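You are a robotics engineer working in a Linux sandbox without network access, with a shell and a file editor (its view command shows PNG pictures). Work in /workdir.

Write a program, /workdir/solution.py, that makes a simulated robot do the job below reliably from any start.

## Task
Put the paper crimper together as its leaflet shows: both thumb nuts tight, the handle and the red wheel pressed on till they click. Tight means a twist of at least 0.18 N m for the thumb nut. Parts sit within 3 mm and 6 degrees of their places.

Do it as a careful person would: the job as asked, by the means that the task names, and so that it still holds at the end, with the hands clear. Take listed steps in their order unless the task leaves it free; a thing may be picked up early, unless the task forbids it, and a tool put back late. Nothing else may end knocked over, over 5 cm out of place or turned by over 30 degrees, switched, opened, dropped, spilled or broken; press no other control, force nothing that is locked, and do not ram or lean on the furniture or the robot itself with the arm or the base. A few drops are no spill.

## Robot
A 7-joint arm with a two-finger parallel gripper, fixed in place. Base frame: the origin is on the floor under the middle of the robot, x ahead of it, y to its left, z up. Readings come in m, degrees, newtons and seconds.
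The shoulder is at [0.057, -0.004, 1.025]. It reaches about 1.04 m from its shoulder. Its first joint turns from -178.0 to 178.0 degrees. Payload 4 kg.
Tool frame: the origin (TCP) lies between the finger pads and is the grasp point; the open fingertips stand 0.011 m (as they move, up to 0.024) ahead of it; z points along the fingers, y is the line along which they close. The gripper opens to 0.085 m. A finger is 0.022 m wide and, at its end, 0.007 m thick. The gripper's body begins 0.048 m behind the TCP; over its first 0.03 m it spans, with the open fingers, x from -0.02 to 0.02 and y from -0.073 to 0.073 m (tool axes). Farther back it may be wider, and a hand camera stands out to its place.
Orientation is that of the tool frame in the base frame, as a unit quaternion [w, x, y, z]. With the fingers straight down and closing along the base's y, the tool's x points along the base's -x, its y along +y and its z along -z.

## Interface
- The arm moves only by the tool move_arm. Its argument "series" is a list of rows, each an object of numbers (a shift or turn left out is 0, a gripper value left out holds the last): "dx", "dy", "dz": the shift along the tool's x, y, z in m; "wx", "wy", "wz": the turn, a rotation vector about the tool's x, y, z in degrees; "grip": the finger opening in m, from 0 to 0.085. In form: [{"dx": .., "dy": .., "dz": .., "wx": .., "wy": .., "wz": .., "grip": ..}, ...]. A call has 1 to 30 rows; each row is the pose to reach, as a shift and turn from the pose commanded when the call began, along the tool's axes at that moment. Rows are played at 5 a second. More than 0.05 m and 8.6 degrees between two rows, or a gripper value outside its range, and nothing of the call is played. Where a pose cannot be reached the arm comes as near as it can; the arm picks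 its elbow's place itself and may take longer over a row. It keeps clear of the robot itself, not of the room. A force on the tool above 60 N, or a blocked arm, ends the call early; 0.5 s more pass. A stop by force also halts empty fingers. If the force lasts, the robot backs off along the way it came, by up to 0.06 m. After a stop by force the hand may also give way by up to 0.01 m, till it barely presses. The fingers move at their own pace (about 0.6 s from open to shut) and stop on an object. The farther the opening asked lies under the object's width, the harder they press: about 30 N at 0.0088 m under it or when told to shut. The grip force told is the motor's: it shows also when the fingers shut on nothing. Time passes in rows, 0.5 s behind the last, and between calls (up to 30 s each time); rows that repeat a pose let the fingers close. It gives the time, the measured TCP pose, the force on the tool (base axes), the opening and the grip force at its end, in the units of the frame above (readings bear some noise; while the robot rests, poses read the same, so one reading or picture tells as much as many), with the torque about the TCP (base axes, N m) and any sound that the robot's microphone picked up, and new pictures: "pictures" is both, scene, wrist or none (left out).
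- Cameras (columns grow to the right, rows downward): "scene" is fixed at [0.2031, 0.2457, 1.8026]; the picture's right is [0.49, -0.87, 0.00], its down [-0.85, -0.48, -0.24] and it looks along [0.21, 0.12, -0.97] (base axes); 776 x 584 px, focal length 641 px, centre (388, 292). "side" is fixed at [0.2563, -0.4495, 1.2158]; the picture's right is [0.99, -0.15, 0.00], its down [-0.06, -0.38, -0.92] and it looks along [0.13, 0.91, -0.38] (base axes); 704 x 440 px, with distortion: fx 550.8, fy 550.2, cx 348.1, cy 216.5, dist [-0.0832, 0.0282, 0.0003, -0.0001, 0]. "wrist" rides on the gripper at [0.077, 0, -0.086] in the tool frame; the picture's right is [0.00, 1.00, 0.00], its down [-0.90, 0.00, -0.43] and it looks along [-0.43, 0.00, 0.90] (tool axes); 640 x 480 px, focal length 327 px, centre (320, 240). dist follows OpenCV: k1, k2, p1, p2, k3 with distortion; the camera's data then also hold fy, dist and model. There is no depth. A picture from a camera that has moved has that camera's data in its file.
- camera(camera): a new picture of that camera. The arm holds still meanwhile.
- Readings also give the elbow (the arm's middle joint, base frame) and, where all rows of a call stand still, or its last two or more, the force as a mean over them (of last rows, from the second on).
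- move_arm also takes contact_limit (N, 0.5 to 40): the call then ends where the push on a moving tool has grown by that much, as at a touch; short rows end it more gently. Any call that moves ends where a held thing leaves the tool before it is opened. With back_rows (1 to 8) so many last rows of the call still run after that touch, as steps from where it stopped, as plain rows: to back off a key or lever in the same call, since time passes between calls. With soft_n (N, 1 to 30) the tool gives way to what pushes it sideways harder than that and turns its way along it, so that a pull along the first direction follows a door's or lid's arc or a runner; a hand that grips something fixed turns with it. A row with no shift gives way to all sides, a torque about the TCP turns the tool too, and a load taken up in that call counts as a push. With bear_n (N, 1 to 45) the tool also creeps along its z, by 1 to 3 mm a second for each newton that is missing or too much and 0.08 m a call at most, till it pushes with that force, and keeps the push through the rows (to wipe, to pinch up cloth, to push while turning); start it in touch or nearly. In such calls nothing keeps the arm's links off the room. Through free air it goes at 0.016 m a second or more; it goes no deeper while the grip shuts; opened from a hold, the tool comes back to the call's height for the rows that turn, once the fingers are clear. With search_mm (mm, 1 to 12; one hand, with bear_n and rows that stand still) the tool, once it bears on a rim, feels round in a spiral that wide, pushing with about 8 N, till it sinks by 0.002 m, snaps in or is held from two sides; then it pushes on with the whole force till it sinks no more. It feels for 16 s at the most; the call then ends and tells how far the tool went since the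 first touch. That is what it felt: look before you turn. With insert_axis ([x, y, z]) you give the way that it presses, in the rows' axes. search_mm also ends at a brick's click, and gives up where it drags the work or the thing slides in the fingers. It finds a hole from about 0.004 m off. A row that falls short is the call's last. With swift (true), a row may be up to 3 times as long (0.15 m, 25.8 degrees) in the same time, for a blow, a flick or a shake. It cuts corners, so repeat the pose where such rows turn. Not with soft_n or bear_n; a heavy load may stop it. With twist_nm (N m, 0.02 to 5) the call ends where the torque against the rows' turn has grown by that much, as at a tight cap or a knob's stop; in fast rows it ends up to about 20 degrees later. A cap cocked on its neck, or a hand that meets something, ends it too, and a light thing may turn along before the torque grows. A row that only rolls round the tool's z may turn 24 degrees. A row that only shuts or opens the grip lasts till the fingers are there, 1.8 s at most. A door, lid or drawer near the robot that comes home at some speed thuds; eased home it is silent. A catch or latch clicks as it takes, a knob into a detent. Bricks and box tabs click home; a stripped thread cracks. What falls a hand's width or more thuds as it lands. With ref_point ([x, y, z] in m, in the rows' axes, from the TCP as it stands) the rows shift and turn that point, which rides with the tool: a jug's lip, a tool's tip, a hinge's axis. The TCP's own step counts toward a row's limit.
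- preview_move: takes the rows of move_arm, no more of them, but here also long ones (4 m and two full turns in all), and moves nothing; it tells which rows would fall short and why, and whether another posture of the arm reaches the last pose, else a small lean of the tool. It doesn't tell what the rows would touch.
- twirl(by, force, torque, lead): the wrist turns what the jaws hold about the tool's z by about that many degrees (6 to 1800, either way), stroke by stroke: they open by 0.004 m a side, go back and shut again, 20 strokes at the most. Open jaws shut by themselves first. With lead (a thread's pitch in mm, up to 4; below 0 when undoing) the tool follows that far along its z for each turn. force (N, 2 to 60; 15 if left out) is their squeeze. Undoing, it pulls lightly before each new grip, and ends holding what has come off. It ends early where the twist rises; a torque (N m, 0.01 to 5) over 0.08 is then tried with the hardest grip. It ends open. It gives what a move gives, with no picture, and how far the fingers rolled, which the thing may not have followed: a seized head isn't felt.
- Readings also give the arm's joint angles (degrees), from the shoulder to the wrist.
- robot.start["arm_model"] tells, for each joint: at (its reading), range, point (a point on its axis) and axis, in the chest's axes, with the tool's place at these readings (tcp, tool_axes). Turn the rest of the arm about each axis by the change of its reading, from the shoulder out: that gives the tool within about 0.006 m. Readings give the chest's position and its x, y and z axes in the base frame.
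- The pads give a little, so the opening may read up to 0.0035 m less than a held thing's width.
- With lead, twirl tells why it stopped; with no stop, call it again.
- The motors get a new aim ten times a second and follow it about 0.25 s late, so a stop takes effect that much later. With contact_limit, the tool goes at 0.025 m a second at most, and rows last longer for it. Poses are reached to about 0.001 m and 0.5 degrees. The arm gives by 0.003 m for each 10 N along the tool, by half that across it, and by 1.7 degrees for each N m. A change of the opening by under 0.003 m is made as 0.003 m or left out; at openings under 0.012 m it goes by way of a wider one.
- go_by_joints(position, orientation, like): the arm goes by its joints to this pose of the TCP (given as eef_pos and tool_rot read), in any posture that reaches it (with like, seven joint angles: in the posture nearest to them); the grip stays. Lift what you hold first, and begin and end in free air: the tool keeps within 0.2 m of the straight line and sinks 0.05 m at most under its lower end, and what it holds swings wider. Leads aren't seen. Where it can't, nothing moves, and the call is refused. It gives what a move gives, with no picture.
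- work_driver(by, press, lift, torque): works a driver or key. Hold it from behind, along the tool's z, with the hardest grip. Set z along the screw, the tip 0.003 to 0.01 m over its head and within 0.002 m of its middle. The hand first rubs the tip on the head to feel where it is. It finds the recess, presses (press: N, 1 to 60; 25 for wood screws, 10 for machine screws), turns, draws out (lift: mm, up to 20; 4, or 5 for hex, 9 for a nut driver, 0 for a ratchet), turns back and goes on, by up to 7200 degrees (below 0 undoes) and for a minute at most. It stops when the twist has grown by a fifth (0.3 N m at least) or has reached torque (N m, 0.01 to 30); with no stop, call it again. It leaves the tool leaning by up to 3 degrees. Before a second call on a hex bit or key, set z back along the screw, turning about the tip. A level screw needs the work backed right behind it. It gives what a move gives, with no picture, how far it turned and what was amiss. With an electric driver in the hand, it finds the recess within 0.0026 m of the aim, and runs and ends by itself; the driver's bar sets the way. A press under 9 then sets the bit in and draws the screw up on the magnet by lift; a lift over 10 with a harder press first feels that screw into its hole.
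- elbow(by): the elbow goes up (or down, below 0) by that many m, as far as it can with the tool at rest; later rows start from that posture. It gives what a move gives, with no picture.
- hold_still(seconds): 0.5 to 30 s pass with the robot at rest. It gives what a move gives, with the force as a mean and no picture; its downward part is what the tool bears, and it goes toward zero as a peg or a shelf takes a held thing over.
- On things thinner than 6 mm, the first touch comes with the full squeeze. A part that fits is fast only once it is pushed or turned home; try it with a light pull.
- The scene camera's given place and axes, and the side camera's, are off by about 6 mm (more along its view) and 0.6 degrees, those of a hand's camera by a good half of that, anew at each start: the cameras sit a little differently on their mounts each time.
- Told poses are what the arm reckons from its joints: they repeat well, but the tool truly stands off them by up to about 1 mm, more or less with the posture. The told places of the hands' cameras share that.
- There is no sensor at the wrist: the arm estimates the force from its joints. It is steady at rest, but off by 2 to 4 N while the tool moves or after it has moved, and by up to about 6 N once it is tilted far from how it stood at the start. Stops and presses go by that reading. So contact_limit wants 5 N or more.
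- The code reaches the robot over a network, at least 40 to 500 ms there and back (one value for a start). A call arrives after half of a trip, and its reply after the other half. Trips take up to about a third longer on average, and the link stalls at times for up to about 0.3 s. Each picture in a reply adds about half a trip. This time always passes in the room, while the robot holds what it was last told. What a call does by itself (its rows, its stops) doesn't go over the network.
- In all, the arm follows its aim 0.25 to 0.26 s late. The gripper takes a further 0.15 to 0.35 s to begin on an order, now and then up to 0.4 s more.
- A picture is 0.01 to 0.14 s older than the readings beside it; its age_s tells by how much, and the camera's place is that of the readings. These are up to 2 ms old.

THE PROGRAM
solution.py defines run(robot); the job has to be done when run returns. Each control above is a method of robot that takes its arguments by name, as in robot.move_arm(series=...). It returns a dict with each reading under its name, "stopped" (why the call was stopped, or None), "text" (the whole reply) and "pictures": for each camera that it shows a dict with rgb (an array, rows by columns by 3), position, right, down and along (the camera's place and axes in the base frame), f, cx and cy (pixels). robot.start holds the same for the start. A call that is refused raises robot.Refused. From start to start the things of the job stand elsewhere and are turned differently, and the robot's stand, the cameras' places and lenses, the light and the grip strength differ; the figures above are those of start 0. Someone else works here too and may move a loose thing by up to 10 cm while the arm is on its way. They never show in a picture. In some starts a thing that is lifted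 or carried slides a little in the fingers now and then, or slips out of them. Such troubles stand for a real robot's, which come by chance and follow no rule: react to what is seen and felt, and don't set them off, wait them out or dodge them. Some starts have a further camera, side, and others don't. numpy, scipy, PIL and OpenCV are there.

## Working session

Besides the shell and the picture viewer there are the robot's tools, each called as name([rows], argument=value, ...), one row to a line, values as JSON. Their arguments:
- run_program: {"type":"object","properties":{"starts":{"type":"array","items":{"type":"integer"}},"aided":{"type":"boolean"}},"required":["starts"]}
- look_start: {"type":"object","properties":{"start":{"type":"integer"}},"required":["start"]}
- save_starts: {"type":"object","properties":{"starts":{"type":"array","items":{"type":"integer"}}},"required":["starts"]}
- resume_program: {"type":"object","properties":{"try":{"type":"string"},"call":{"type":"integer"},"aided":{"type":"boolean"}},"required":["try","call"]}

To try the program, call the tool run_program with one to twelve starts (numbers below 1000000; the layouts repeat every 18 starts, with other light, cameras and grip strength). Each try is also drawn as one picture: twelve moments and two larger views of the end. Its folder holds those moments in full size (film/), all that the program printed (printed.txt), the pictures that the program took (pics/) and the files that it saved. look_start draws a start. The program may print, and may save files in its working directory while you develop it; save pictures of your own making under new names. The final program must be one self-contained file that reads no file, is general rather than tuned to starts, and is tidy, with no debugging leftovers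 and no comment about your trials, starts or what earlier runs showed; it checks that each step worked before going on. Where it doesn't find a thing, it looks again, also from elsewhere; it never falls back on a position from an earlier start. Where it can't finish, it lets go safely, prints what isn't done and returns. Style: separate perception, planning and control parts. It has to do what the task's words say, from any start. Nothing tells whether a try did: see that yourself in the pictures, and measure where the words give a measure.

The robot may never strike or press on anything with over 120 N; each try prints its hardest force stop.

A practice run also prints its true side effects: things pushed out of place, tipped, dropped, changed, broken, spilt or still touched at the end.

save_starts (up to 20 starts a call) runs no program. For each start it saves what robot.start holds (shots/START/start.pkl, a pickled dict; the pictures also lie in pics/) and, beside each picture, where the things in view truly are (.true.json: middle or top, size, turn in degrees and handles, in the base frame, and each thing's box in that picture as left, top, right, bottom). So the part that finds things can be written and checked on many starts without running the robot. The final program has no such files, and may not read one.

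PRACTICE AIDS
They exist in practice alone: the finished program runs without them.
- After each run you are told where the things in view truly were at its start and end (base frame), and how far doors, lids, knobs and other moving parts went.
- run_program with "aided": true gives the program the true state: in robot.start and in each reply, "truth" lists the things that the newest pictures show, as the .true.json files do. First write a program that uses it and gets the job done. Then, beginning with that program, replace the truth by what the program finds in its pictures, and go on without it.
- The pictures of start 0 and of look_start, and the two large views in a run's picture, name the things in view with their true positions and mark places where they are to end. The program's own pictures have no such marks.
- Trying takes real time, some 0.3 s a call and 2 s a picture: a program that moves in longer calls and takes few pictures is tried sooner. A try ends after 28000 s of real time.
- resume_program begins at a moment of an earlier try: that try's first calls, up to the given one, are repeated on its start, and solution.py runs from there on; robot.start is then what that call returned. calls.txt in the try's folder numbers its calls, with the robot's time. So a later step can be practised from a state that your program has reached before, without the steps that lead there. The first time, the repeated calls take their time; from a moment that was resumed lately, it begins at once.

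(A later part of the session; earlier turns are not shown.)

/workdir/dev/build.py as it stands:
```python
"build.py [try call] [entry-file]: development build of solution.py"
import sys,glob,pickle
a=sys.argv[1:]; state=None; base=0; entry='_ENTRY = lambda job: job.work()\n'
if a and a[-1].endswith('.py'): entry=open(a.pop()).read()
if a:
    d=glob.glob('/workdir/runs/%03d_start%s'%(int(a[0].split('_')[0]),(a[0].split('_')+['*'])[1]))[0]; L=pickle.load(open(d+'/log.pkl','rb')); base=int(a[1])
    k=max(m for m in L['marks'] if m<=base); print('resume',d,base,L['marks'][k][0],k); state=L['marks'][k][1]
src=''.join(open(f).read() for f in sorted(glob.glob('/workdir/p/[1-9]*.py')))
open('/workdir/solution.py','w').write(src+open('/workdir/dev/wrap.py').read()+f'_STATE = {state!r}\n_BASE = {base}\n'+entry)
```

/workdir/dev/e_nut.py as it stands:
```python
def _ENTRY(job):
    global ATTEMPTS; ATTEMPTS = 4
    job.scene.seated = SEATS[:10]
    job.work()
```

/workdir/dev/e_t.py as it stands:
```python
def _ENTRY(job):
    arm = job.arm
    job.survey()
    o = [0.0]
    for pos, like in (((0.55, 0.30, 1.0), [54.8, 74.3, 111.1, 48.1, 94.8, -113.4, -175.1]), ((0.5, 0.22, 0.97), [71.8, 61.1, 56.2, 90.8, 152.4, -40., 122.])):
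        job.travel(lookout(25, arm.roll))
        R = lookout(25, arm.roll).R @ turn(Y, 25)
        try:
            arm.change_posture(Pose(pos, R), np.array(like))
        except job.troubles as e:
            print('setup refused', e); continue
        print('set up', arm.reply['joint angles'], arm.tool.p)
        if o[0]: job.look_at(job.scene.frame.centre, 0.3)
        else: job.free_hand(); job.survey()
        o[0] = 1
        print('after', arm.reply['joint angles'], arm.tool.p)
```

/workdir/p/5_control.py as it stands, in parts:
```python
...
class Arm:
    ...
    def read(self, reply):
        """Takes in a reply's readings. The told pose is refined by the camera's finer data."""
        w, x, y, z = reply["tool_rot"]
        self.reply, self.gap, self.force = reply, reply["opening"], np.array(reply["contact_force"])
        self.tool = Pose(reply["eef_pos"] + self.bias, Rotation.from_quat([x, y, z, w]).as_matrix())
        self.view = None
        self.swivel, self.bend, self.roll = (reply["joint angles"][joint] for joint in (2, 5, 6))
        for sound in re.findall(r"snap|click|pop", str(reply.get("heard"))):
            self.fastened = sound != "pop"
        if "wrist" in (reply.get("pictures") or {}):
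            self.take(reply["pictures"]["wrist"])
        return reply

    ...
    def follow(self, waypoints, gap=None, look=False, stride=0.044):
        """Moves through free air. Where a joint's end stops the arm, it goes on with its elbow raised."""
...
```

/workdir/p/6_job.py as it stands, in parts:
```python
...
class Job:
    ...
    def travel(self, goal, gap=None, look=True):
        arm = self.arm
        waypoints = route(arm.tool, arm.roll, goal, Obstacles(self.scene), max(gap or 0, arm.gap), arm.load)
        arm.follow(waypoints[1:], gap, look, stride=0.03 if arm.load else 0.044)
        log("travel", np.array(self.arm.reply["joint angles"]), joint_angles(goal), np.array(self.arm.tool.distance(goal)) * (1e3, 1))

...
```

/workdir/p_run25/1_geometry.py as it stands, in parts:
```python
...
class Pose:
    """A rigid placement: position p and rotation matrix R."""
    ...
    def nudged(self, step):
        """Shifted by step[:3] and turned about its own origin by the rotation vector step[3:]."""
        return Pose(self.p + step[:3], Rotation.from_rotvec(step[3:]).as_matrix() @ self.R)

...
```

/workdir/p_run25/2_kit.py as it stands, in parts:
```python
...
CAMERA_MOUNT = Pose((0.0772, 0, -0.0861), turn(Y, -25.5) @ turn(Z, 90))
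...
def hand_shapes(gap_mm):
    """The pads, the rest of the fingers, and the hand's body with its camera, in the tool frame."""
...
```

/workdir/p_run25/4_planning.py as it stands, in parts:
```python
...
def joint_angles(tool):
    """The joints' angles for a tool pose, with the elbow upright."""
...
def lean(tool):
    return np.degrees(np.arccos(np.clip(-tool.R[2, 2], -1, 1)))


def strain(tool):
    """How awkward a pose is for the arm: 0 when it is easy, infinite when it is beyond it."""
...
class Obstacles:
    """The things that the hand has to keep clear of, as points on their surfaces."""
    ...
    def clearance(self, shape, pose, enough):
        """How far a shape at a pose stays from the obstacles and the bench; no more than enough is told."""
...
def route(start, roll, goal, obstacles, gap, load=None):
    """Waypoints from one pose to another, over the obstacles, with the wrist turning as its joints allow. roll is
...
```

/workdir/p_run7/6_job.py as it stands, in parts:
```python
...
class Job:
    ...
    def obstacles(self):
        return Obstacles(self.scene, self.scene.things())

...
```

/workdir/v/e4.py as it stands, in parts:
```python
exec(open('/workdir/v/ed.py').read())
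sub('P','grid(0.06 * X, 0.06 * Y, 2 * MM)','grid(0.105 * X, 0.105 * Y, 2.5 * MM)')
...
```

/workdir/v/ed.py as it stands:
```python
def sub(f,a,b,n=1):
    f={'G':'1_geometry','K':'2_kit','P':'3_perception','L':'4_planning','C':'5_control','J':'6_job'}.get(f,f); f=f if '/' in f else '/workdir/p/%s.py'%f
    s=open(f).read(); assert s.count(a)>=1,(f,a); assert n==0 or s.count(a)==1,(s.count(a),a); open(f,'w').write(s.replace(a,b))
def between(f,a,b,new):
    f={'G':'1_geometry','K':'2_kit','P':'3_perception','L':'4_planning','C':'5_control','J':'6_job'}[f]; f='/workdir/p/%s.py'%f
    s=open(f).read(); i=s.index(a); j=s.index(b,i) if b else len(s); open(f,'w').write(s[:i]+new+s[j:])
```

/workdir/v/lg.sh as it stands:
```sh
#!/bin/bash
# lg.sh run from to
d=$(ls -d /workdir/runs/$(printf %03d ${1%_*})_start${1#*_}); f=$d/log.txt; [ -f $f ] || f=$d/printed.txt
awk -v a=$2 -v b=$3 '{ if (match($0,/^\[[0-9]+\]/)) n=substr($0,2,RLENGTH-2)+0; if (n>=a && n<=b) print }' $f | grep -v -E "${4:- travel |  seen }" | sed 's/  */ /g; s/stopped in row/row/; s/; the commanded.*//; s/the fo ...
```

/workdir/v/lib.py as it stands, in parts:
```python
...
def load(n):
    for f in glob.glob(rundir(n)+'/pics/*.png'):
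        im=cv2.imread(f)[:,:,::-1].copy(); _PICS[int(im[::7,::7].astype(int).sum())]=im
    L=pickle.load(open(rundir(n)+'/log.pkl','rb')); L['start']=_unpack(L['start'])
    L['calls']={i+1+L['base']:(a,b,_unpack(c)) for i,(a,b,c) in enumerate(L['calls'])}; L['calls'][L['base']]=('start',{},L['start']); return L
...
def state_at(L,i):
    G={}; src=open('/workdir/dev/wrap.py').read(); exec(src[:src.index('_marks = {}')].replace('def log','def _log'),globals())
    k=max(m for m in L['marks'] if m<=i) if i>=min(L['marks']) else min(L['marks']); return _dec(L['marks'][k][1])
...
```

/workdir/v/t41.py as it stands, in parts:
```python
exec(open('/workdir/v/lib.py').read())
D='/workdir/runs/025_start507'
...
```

run_program(starts=[3], aided=true)

```text
start 3: the program ran to its end; ended at 113 s after 20 calls; force stops 0; side effects: none; picture: runs/029_start3/film.png
truly, at the start (base frame, m): fluted roller middle [0.46, 0.255, 0.762], turned -166.0 degrees; rubber roller middle [0.53, 0.267, 0.762], turned -159.0 degrees; bridge plate middle [0.365, 0.252, 0.76], turned -88.0 degrees; feed table middle [0.55, -0.232, 0.753], turned -90.0 degrees; bearing block middle [0.4, -0.19, 0.754], turned -90.0 degrees; bearing block middle [0.358, -0.19, 0.754], turned -94.0 degrees; feed table middle [0.472, -0.232, 0.753], turned -90.0 degrees; bearing block middle [0.421, -0.288, 0.754], turned 78.0 degrees; bearing block middle [0.343, -0.245, 0.754], turned -90.0 degrees; thumb nut middle [0.35, -0.31, 0.752], turned -90.0 degrees; thumb nut middle [0.295, -0.14, 0.748], turned -127.0 degrees; carrying handle middle [0.373, -0.363, 0.751], turned 28.0 degrees; turning wheel middle [0.51, -0.365, 0.757], turned -90.0 degrees; fittings tray middle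 [0.45, -0.29, 0.746], turned -90.0 degrees
truly, at the end (base frame, m): fluted roller middle [0.46, 0.255, 0.762], turned -166.0 degrees; rubber roller middle [0.53, 0.267, 0.762], turned -159.0 degrees; bridge plate middle [0.365, 0.252, 0.76], turned -88.0 degrees; feed table middle [0.55, -0.232, 0.753], turned -90.0 degrees; bearing block middle [0.4, -0.19, 0.754], turned -90.0 degrees; bearing block middle [0.358, -0.19, 0.754], turned -94.0 degrees; feed table middle [0.472, -0.232, 0.753], turned -90.0 degrees; bearing block middle [0.421, -0.288, 0.754], turned 78.0 degrees; bearing block middle [0.343, -0.245, 0.754], turned -90.0 degrees; thumb nut middle [0.35, -0.31, 0.752], turned -90.0 degrees; thumb nut middle [0.295, -0.14, 0.748], turned -127.0 degrees; carrying handle middle [0.373, -0.363, 0.751], turned 28.0 degrees; turning wheel middle [0.51, -0.365, 0.757], turned -90.0 degrees; fittings tray middle [0.45, -0.29, 0.746], turned -90.0 degrees; crimper frame middle [0.49, 0.01, 0.804], turned -90.0 degrees; crimper leaflet middle [0.713, 0.001, 0.873], turned -89.0 degrees
setup refused it found no way there; nothing moved
set up [59.5, 54.6, 64.5, 61.0, 153.8, -101.4, 59.6] [0.5  0.22 0.97]
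after [-19.9, 26.2, 22.3, 81.3, -10.3, 74.3, 103.0] [ 0.46 -0.27  1.01]
```

```bash
cd /workdir; grep -E "posture|elbow|STOP|!" runs/029_start3/log.txt | cut -c1-170; python3 dev/build.py dev/e_nut.py
```

```text
[11] posture [59.5, 54.6, 64.5, 61.0, 153.8, -101.4, 59.6] [ 71.8  61.1  56.2  90.8 152.4 -40.  122. ] (0.00035010028220356705, 0.30429162374932767)
[13]   ! out of reach, approached as far as the arm can: row 5 (row 5: joint 5, 6 at its end (1 is at the shoulder); short by 0.007 m and 0.0 degrees)
[14] posture [37.7, 8.2, -2.2, 87.7, 0.6, 84.2, 134.2] [ 39.5    8.09   0.    87.77   0.    84.14 134.79] (0.0007823827114695888, 0.3512846555519099)
```

resume_program(try="025_start507", call=170, aided=true)

```text
start 507: the program ran to its end; ended at 2112 s after 118 calls; force stops 1, the hardest at 68 N; side effects: none; picture: runs/030_start507/film.png
truly, at the start (base frame, m): fluted roller middle [0.46, 0.255, 0.762], turned -166.0 degrees; rubber roller middle [0.53, 0.267, 0.762], turned -159.0 degrees; bridge plate middle [0.365, 0.252, 0.76], turned -88.0 degrees; feed table middle [0.55, -0.232, 0.753], turned -90.0 degrees; bearing block middle [0.4, -0.19, 0.754], turned -90.0 degrees; bearing block middle [0.358, -0.19, 0.754], turned -94.0 degrees; feed table middle [0.472, -0.232, 0.753], turned -90.0 degrees; bearing block middle [0.421, -0.288, 0.754], turned 78.0 degrees; bearing block middle [0.343, -0.245, 0.754], turned -90.0 degrees; thumb nut middle [0.35, -0.31, 0.752], turned -90.0 degrees; thumb nut middle [0.295, -0.14, 0.748], turned -127.0 degrees; carrying handle middle [0.373, -0.363, 0.751], turned 28.0 degrees; turning wheel middle [0.51, -0.365, 0.757], turned -90.0 degrees; crimper frame middle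 [0.49, 0.01, 0.804], turned -90.0 degrees; crimper leaflet middle [0.713, 0.001, 0.873], turned -89.0 degrees; fittings tray middle [0.45, -0.29, 0.746], turned -90.0 degrees
truly, at the end (base frame, m): fluted roller middle [0.492, 0.001, 0.782], turned 179.0 degrees; rubber roller middle [0.491, 0.011, 0.818], turned -1.0 degrees; bridge plate middle [0.492, 0.01, 0.856], turned -90.0 degrees; feed table middle [0.445, 0.011, 0.803], turned 89.0 degrees; bearing block middle [0.49, -0.063, 0.836], turned -91.0 degrees; feed table middle [0.539, 0.009, 0.803], turned -91.0 degrees; bearing block middle [0.491, -0.063, 0.8], turned 89.0 degrees; bearing block middle [0.492, 0.084, 0.836], turned -91.0 degrees; thumb nut middle [0.509, -0.064, 0.863], turned -8.0 degrees; thumb nut middle [0.474, 0.085, 0.863], turned -109.0 degrees; carrying handle middle [0.492, 0.01, 0.873], turned 90.0 degrees; turning wheel middle [0.491, -0.087, 0.782], turned 179.0 degrees; crimper frame middle [0.492, 0.011, 0.804], turned -91.0 degrees; crimper leaflet middle [0.713, 0.001, 0.873], turned -89.0 degrees; roller tray middle [0.436, 0.254, 0.751], turned -88.0 degrees; fittings tray middle [0.45, -0.29, 0.746], turned -90.0 degrees
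right thumb nut: it can't be gripped
right thumb nut: the arm stopped short (stopped in row 18: the force on the tool passed its limit at 68 N (the readings are from after the stop); the commanded pose is now the measured one)
The crimper is put together.
```

```bash
cd /workdir; n=$(grep -m1 "passed its limit" runs/030_start507/log.txt | sed 's/^\[\([0-9]*\)\].*/\1/'); echo $n; v/lg.sh 30_507 0 $((n+8)) '  seen [^t]|seen turn' | grep -v -E "flat \[0|askew" | tail -50
```

```text
19
[3] travel [-41.5 9.2 12.3 86.5 -2. 84.6 148.9] [-51.41 9.17 0. 86.47 -0. 84.36 146.41] [1.1 0.15]
[5] travel [-11.3 7. -12.8 89.3 1.6 83.9 138.4] [ 0. 6.47 0. 89.67 -0. 83.86 140. ] [0.66 0.12]
[8] travel [ 14.6 20.3 18.6 94.5 -6.9 66.6 -83.1] [ 1.43 20.05 0. 93.96 -0. 65.99 -90.32] [1.38 0.19]
[9] travel [ 1. 19.8 0.3 94.2 0. 66.1 0.5] [ 1.11 19.75 0. 94.4 -0. 65.84 -0. ] [1.05 0.08]
[10] travel [-12.4 21.5 -18.2 93.2 7.2 66.8 83.4] [ 0.79 20.05 0. 93.96 0. 65.99 90.32] [0.15 0.32]
[11] travel [ 21.1 28. -27.4 80.6 13.2 74.4 70.9] [38.05 25.63 0. 80.95 0. 73.42 81.95] [1.45 0.3 ]
[12] travel [-32. 25.7 0.6 80.8 -0.4 73.8 77.9] [-32.14 25.25 0. 81.56 0. 73.19 77.14] [2.13 0.47]
[12] frame [491.04 10.01 738.55] -89.8815 mount [-4.41 0.03 10.72 -2.67 3.33 -1.4 ] 0.8933
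[12] seen thumb nut [458.05 53.68 759.9 ] 0 [0. 0. 1.] 0.56
[12] ===== right thumb nut 1403.2 [-32.0, 25.7, 0.6, 80.8, -0.4, 73.8, 77.9]
[12] SETBACK it can't be gripped [ 468.89 -255.46 1004.64]
[12] ===== right thumb nut setback 1403.2 [-32.0, 25.7, 0.6, 80.8, -0.4, 73.8, 77.9]
[14] travel [ 15.4 20.6 19.3 94.3 -7.1 66.5 -83.3] [ 1.65 20.01 0. 94.02 -0. 65.97 -90.32] [1.52 0.37]
[15] travel [ 1.7 19.6 0.8 94.7 -0.3 65.6 0.5] [ 1.33 19.71 0. 94.47 0. 65.82 0. ] [1.03 0.22]
[16] travel [-11.9 21.5 -17.7 93.1 7. 66.9 84.2] [ 1.01 20.01 0. 94.02 0. 65.97 90.32] [0.74 0.39]
[17] travel [ 17.2 25. -29.5 85.6 12.6 72.7 71.6] [36.99 22.12 0. 86.46 0. 71.42 83.01] [0.65 0.27]
[18] travel [-32.5 27.6 2.6 77.6 -1.3 74.9 65.1] [-33.88 27.41 0. 78.07 0. 74.53 63.88] [1.33 0.18]
[18] frame [491.25 10.83 738.89] -90.0589 mount [-4.41 0.03 10.73 -2.65 3.34 -1.43] 0.8809
[18] seen thumb nut [467.48 21.72 759.9 ] 0 [-0. 0. 1.] 0.97
[18] inspect [467.48 21.72 759.9 ] -0.0006
[19] STOP move_arm row 18: the force on the tool passed its limit at 68 N (the readings are from after the stop); the 
[19] SETBACK the arm stopped short (row 18: the force on the tool passed its limit at 68 N (the readings are from after the stop)
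[19] ===== right thumb nut setback 1485.0 [79.8, 34.3, 62.1, 134.3, -10.8, 10.5, -59.3]
[21] ! out of reach, approached as far as the arm can: row 1
[21] elbow [70.2, 18.2, 43.7, 130.1, 38.9, 26.3, -105.6]
[22] travel [ 0.2 20. -1. 94. 0.5 65.9 89.9] [ 1.12 20.04 0. 93.97 0. 65.98 90.32] [0.54 0.32]
[23] travel [12.5 19.8 15.7 94.8 -6. 66.3 6.5] [ 1.44 19.74 0. 94.42 -0. 65.83 -0. ] [0.66 0.39]
[24] travel [ 27.4 22.2 36.3 94.6 -13.7 67.9 -76.8] [ 1.76 20.04 0. 93.97 -0. 65.98 -90.32] [1.52 0.33]
[25] travel [ 46.5 23.1 22.8 86.5 -9.1 72.2 -67.6] [ 31.28 22.79 0. 85.43 -0. 71.79 -76.28] [0.99 0.25]
[26] travel [-12.6 31.9 45. 78.7 -22.1 78.8 -47.2] [-38.76 27.24 0. 78.33 -0. 74.42 -66.24] [1.11 0.38]
[26] frame [492.61 10.8 739.12] -90.7955 mount [-4.42 0.04 10.73 -2.68 3.3 -1.41] 0.902
[26] seen thumb nut [459.27 -44.31 759.9 ] 0 [-0. -0. 1.] 0.56
[26] inspect [459.27 -44.31 759.9 ] 0.0041
[27] travel [ -8.1 28.1 3.2 115.1 -2. 36.9 66. ] [-10.37 28.15 0. 115.03 0. 36.81 64.04] [0.79 0.4 ]
```

```bash
cd /workdir; cat > /tmp/d.py <<'E'
exec(open('/workdir/v/lib.py').read())
L=load('30_507')
for i in (18,19,20):
    n,k,o=L['calls'][i]; print(i,n,len(k.get('series',[])),np.array(o['eef_pos'])*1e3,o['joint angles'],o['contact_force'],o['ft_torque'],o['elbow'],o['text'][:300].replace('\n',' | '))
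o=L['calls'][18][2]; w,x,y,z=o['tool_rot']; T=Pose(o['eef_pos'],Rotation.from_quat([x,y,z,w]).as_matrix())
for r in L['calls'][19][1]['series']:
    p=T@Pose().nudged(np.r_[r['dx'],r['dy'],r['dz'],np.radians([r['wx'],r['wy'],r['wz']])]); print((p.p*1e3).round(),round(lean(p)),joint_angles(p).round(),strain(p))
o=L['calls'][19][2]; w,x,y,z=o['tool_rot']; T=Pose(o['eef_pos'],Rotation.from_quat([x,y,z,w]).as_matrix()); print(T.p,T.R,lean(T))
d,a=state_at(L,19); sc=d['scene']; ob=Obstacles(sc)
print([ob.clearance(s,T,0.1) for s in hand_shapes(85)], T@CAMERA_MOUNT.p)
E
OMP_NUM_THREADS=1 python3 /tmp/d.py; ls runs/030_start507/film; v/lg.sh 30_507 27 120 ' travel|  seen [^t]|seen turn' | grep -v -E "flat \[0|load |align" | head -70
```

```text
18 move_arm 16 [ 473.3 -277.7 1005.4] [-32.5, 27.6, 2.6, 77.6, -1.3, 74.9, 65.1] [0.6, -0.7, 0.9] [0.03, 0.16, -0.01] [0.2222, -0.1102, 1.397] clock: 1456.8 | eef_pos: [0.4733, -0.2777, 1.0054] | tool_rot: [-0.002, 0.966, 0.259, 0.0] | contact_force: [0.6, -0.7, 0.9] | ft_torque: [0.03, 0.16, -0.01] | opening: 0.0852 | grasp_force: 0.0 | joint angles: [-32.5, 27.6, 2.6, 77.6, -1.3, 74.9, 65.1] | elbow: [0.2222, -0.1102, 1.397] | joints allow a turn about th
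19 move_arm 19 [437.7  78.7 864.5] [79.8, 34.3, 62.1, 134.3, -10.8, 10.5, -59.3] [1.5, -0.9, -0.3] [-0.07, 0.38, -0.29] [0.1119, 0.2361, 1.3691] clock: 1485.0 | eef_pos: [0.4377, 0.0787, 0.8645] | tool_rot: [0.058, 0.895, -0.348, 0.275] | contact_force: [1.5, -0.9, -0.3] | ft_torque: [-0.07, 0.38, -0.29] | opening: 0.0856 | grasp_force: 0.3 | joint angles: [79.8, 34.3, 62.1, 134.3, -10.8, 10.5, -59.3] | elbow: [0.1119, 0.2361, 1.3691] | joints allow a turn ab
20 move_arm 7 [439.   79.  914.6] [89.4, 29.5, 74.6, 130.5, -5.9, 21.0, -59.3] [1.9, 0.8, -1.1] [-0.35, 0.2, -0.34] [0.072, 0.2121, 1.3879] clock: 1487.5 | eef_pos: [0.439, 0.079, 0.9146] | tool_rot: [0.059, 0.896, -0.346, 0.273] | contact_force: [1.9, 0.8, -1.1] | ft_torque: [-0.35, 0.2, -0.34] | opening: 0.0852 | grasp_force: 0.1 | joint angles: [89.4, 29.5, 74.6, 130.5, -5.9, 21.0, -59.3] | elbow: [0.072, 0.2121, 1.3879] | joints allow a turn about th
[ 472. -272. 1004.] 1 [-33.  27.   0.  78.   1.  75.  60.] 0.06689598658072764
[ 470. -260. 1000.] 4 [-30.  27.   0.  80.   4.  74.  52.] 0.05821480707815885
[ 467. -241.  995.] 8 [-26.  26.   0.  83.   8.  73.  40.] 0.04472493506316123
[ 464. -221.  989.] 12 [-21.  25.   0.  86.  12.  72.  28.] 0.03060596552935896
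[ 461. -200.  983.] 16 [-16.  24.   0.  90.  17.  70.  14.] 0.015805769530914292
[ 457. -178.  976.] 20 [-10.  23.   0.  94.  21.  68.   0.] 0.00032788147787872495
[ 454. -155.  970.] 24 [ -5.  22.   0.  99.  26.  66. -14.] 0.015793624344773046
[ 450. -131.  962.] 27 [  1.  21.   0. 104.  30.  63. -29.] 0.03245696691146816
[ 446. -105.  955.] 30 [  7.  20.   0. 109.  35.  61. -45.] 0.049458251247217505
[442. -78. 947.] 33 [ 14.  19.   0. 114.  39.  58. -60.] 0.0664953361408902
[437. -50. 939.] 34 [ 19.  18.   0. 118.  43.  55. -75.] 0.08324962444709653
[432. -21. 930.] 35 [ 25.  18.   0. 122.  47.  51. -89.] 0.12163422959396715
[428.   9. 921.] 34 [  29.   17.    0.  126.   50.   47. -102.] 0.31815136582233405
[423.  41. 912.] 32 [  33.   16.    0.  128.   51.   42. -112.] 0.4516746396545237
[419.  64. 894.] 30 [  34.   17.    0.  130.   53.   38. -120.] 0.5467068465589272
[419.  64. 852.] 30 [  34.   24.    0.  133.   64.   33. -135.] 1.0583089710583575
[419.  64. 824.] 30 [  34.   29.    0.  134.   74.   30. -146.] 1.7720050668595084
[419.  64. 810.] 30 [  34.   32.    0.  135.   79.   30. -152.] 2.3323211731239257
[419.  64. 810.] 30 [  34.   32.    0.  135.   79.   30. -152.] 2.3323211731239257
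[0.44 0.08 0.86] [[ 0.61 -0.65  0.45]
 [-0.59 -0.75 -0.29]
 [ 0.53 -0.09 -0.84]] 32.62699910325937
[np.float64(0.004032910124640563), np.float64(0.012716008744302652), np.float64(0.04996233175295624)] [0.45 0.06 0.98]
00_690s.png
01_774s.png
02_870s.png
03_974s.png
04_1126s.png
05_1328s.png
06_1339s.png
07_1367s.png
08_1535s.png
09_1733s.png
10_1959s.png
11_2112s.png
[28] askew [460.95 -42.43 767.21] 179.0496 [0.12 0.99 0.01] 0.0727
[30] guide 0.4362 [-0.1 1.08 -5.08]
[32] inspect [464.18 135.25 756.6 ] -170.135
[34] askew [455.89 126.57 751.65] 158.3896 [-0.08 0.99 0.09] 0.2453
[34] inspect [294.34 76.42 828. ] 0.0
[36] askew [289.21 74.28 848.91] -8.7503 [-0.38 0.59 0.71] 0.0158
[36] inspect [307.17 94.32 849. ] 0.0
[38] askew [316.34 103.18 830.27] -110.0341 [0.59 0.8 0.1 ] 0.0296
[38] inspect [306.07 118.83 843. ] 0.0
[40] askew [314.84 123.36 815.22] 115.9262 [ 0.01 1. -0. ] 0.0641
[42] inspect [476.41 92.53 843. ] 0.0
[44] flat [454.83 118.12 747.9 ] -12.6266 [0. 0. 1.] 0.445
[44] askew [474.57 85.37 861.76] -13.9025 [-0.01 -0.04 1. ] 0.6224
[44] inspect [509.55 -59.03 852. ] 0.0
[46] flat [506.12 -88.61 752.58] 69.3289 [ 0. 1. -0.] 0.3906
[46] askew [509. -62.04 861.87] -20.4737 [-0.02 0.01 -1. ] 0.8114
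[46] inspect [206.42 -83.7 747. ] 0.0
[46] ===== right thumb nut 1700.0 [15.2, 25.6, 27.6, 99.4, -13.8, 58.1, -50.0]
[46] grasp 19.8183 False False lean 30.8622 60.0 0.0263
[47] hover thumb nut [509.02 -62.05 862.06] 0.8191 0.0002 0.5467 3
[49] down [ 0.36 0.21 -0.25] [-0.67 0.33 0.45] 0.8841
[49] both [ 0.09 -0.61 0.92]
[51] closed 0.0264 40.1 [ 0.4 -1.5 2.4]
[52] ===== right thumb nut held 1745.1 [-10.4, 45.1, 16.8, 70.2, -23.7, 93.2, -20.8]
[55] grasp 9.4283 False False lean 59.6455 30.0 0.0263
[57] hover thumb nut [ 410.76 -268.26 757.45] 0.8046 0.0008 0.0703 0
[59] down [-0.27 -0.75 0.08] [-0.34 -0. -0.02] 0.7335
[59] both [0.09 0.17 0.9 ]
[61] closed 0.0268 39.6 [-1. -2.5 3.5]
[62] ===== right thumb nut held 1780.4 [25.6, 81.7, 68.3, 83.1, -14.9, 72.6, -103.7]
[65] grasp 0.0088 True False lean 0.201 0.0 0.0263
[66] hover thumb nut [ 490.51 -248.74 751.98] 0.8231 0.0009 0.1792 0
[68] down [0.49 0.31 0.23] [-0.03 0.05 -0.09] 0.8514
[68] both [-0.08 0.03 -0.19]
[69] closed 0.0264 39.6 [-0.3 -0.2 1.9]
[70] ===== right thumb nut held 1804.7 [-16.3, 42.0, 22.6, 94.5, -20.6, 47.6, 17.8]
[73] enter 0.2421 [-2.8 0.4 2.4]
[73] entered 1.1107 [-0.79 0.78 0.24]
[74] twirl [508.49 -62.37 888.43] 0.0392 600.0 [ 0.2 -0.8 0.9]
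[76] twirl [508.89 -62.87 883.03] 0.0388 600.0 [2. 0.7 0.8]
[78] twirl [509.19 -63.47 884.63] 0.0392 600.0 [-0.7 -1.3 -0.8]
[80] STOP twirl the twist at the wrist rose to the torque asked for
[80] twirl [508.69 -63.87 884.53] 0.0392 362.0 [ 0.5 -0.3 1. ]
[81] tight 0.5003 0.866
[82] seated 0.7799 True [ 0.28 -1.08 0.02]
[82] ===== carrying handle 2002.9 [16.8, 30.9, 40.1, 95.4, -23.5, 63.8, -112.7]
[82] grasp 9.9009 False False lean 30.0229 60.0 0.07
[83] hover carrying handle [ 373.64 -362.41 750.78] 0.9061 0.0002 0.1562 0
[85] down [-0.43 0.03 -0.17] [-0.14 0.38 -0.22] 0.9276
[85] both [ 0.04 0.05 -0.17]
[86] closed 0.07 39.6 [1.5 0. 1.7]
[87] ===== carrying handle held 2020.3 [-47.2, 61.6, 13.7, 58.1, -14.9, 91.7, -1.4]
[89] STOP move_arm row 11: touch
[90] grasp 0.0865 True False lean 0.1143 0.1241 0.07
[91] hover carrying handle [ 494.04 -247.58 761.92] 0.9764 0.0049 0.8312 0
[93] down [ 0.07 0.36 -0.61] [-0. 0.54 -0.44] 0.9557
[93] both [-0.31 -0.2 -1.26]
[94] closed 0.07 39.6 [-0.2 1.4 -0.5]
[95] ===== carrying handle held 2047.0 [-35.3, 41.2, -8.5, 93.3, 7.5, 45.8, 69.4]
[98] enter -0.0963 [ 0.1 -0.7 0.5]
[98] entered 1.1636 [-0.61 -0.05 0. ]
[99] press 0.003 [ 0. 0.2 -1.7] [-1.2 -0.8 4.4] 0.07
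[100] press 0.006 [-0.1 0.2 -2. ] [-2.4 -0.9 8.4] 0.07
[101] press 0.009 [-0.1 0.2 -2.2] [-4.3 -0.8 14.7] 0.07
[102] ! heard: snap
[102] press 0.012 [-0.3 0.4 -3.1] [-7.9 -0.5 20.3] 0.07
[104] seated 0.9826 True [-0.27 -0.37 -0.13]
[104] ===== red wheel 2067.1 [0.8, 25.3, -0.3, 98.9, 0.0, 56.8, -1.5]
[104] grasp 5.2433 True False lean 59.9844 29.99 0.047
[105] hover turning wheel [ 511.33 -362.85 756.93] 0.9049 0.0018 0.0338 0
```

```bash
cd /workdir; cat > /tmp/e.py <<'E'
exec(open('/workdir/v/ed.py').read())
sub('J','''        arm = self.arm
        waypoints = route(arm.tool, arm.roll, goal, Obstacles(self.scene), max(gap or 0, arm.gap), arm.load)
        arm.follow(waypoints[1:], gap, look, stride=0.03 if arm.load else 0.044)
''','''        """Goes to a pose over the obstacles. Where it lies down among them, the hand halts above it and sinks slowly."""
        arm, stride = self.arm, 0.03 if self.arm.load else 0.044
        waypoints = route(arm.tool, arm.roll, goal, Obstacles(self.scene), max(gap or 0, arm.gap), arm.load)[1:]
        if waypoints[-2].p[2] > goal.p[2] + 0.03:
            arm.follow(waypoints[:-1], gap, stride=stride)
            waypoints, stride = [goal], 0.02
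        arm.follow(waypoints, gap, look, stride)
''')
sub('J','"""Goes to a pose over the obstacles. Where it lies down among them, the hand halts above it and sinks slowly."""','"""Goes to a pose over the obstacles; where it lies among them, the hand halts above it and sinks slowly."""')
E
python3 /tmp/e.py; python3 dev/build.py
```

```text
(no output)
```

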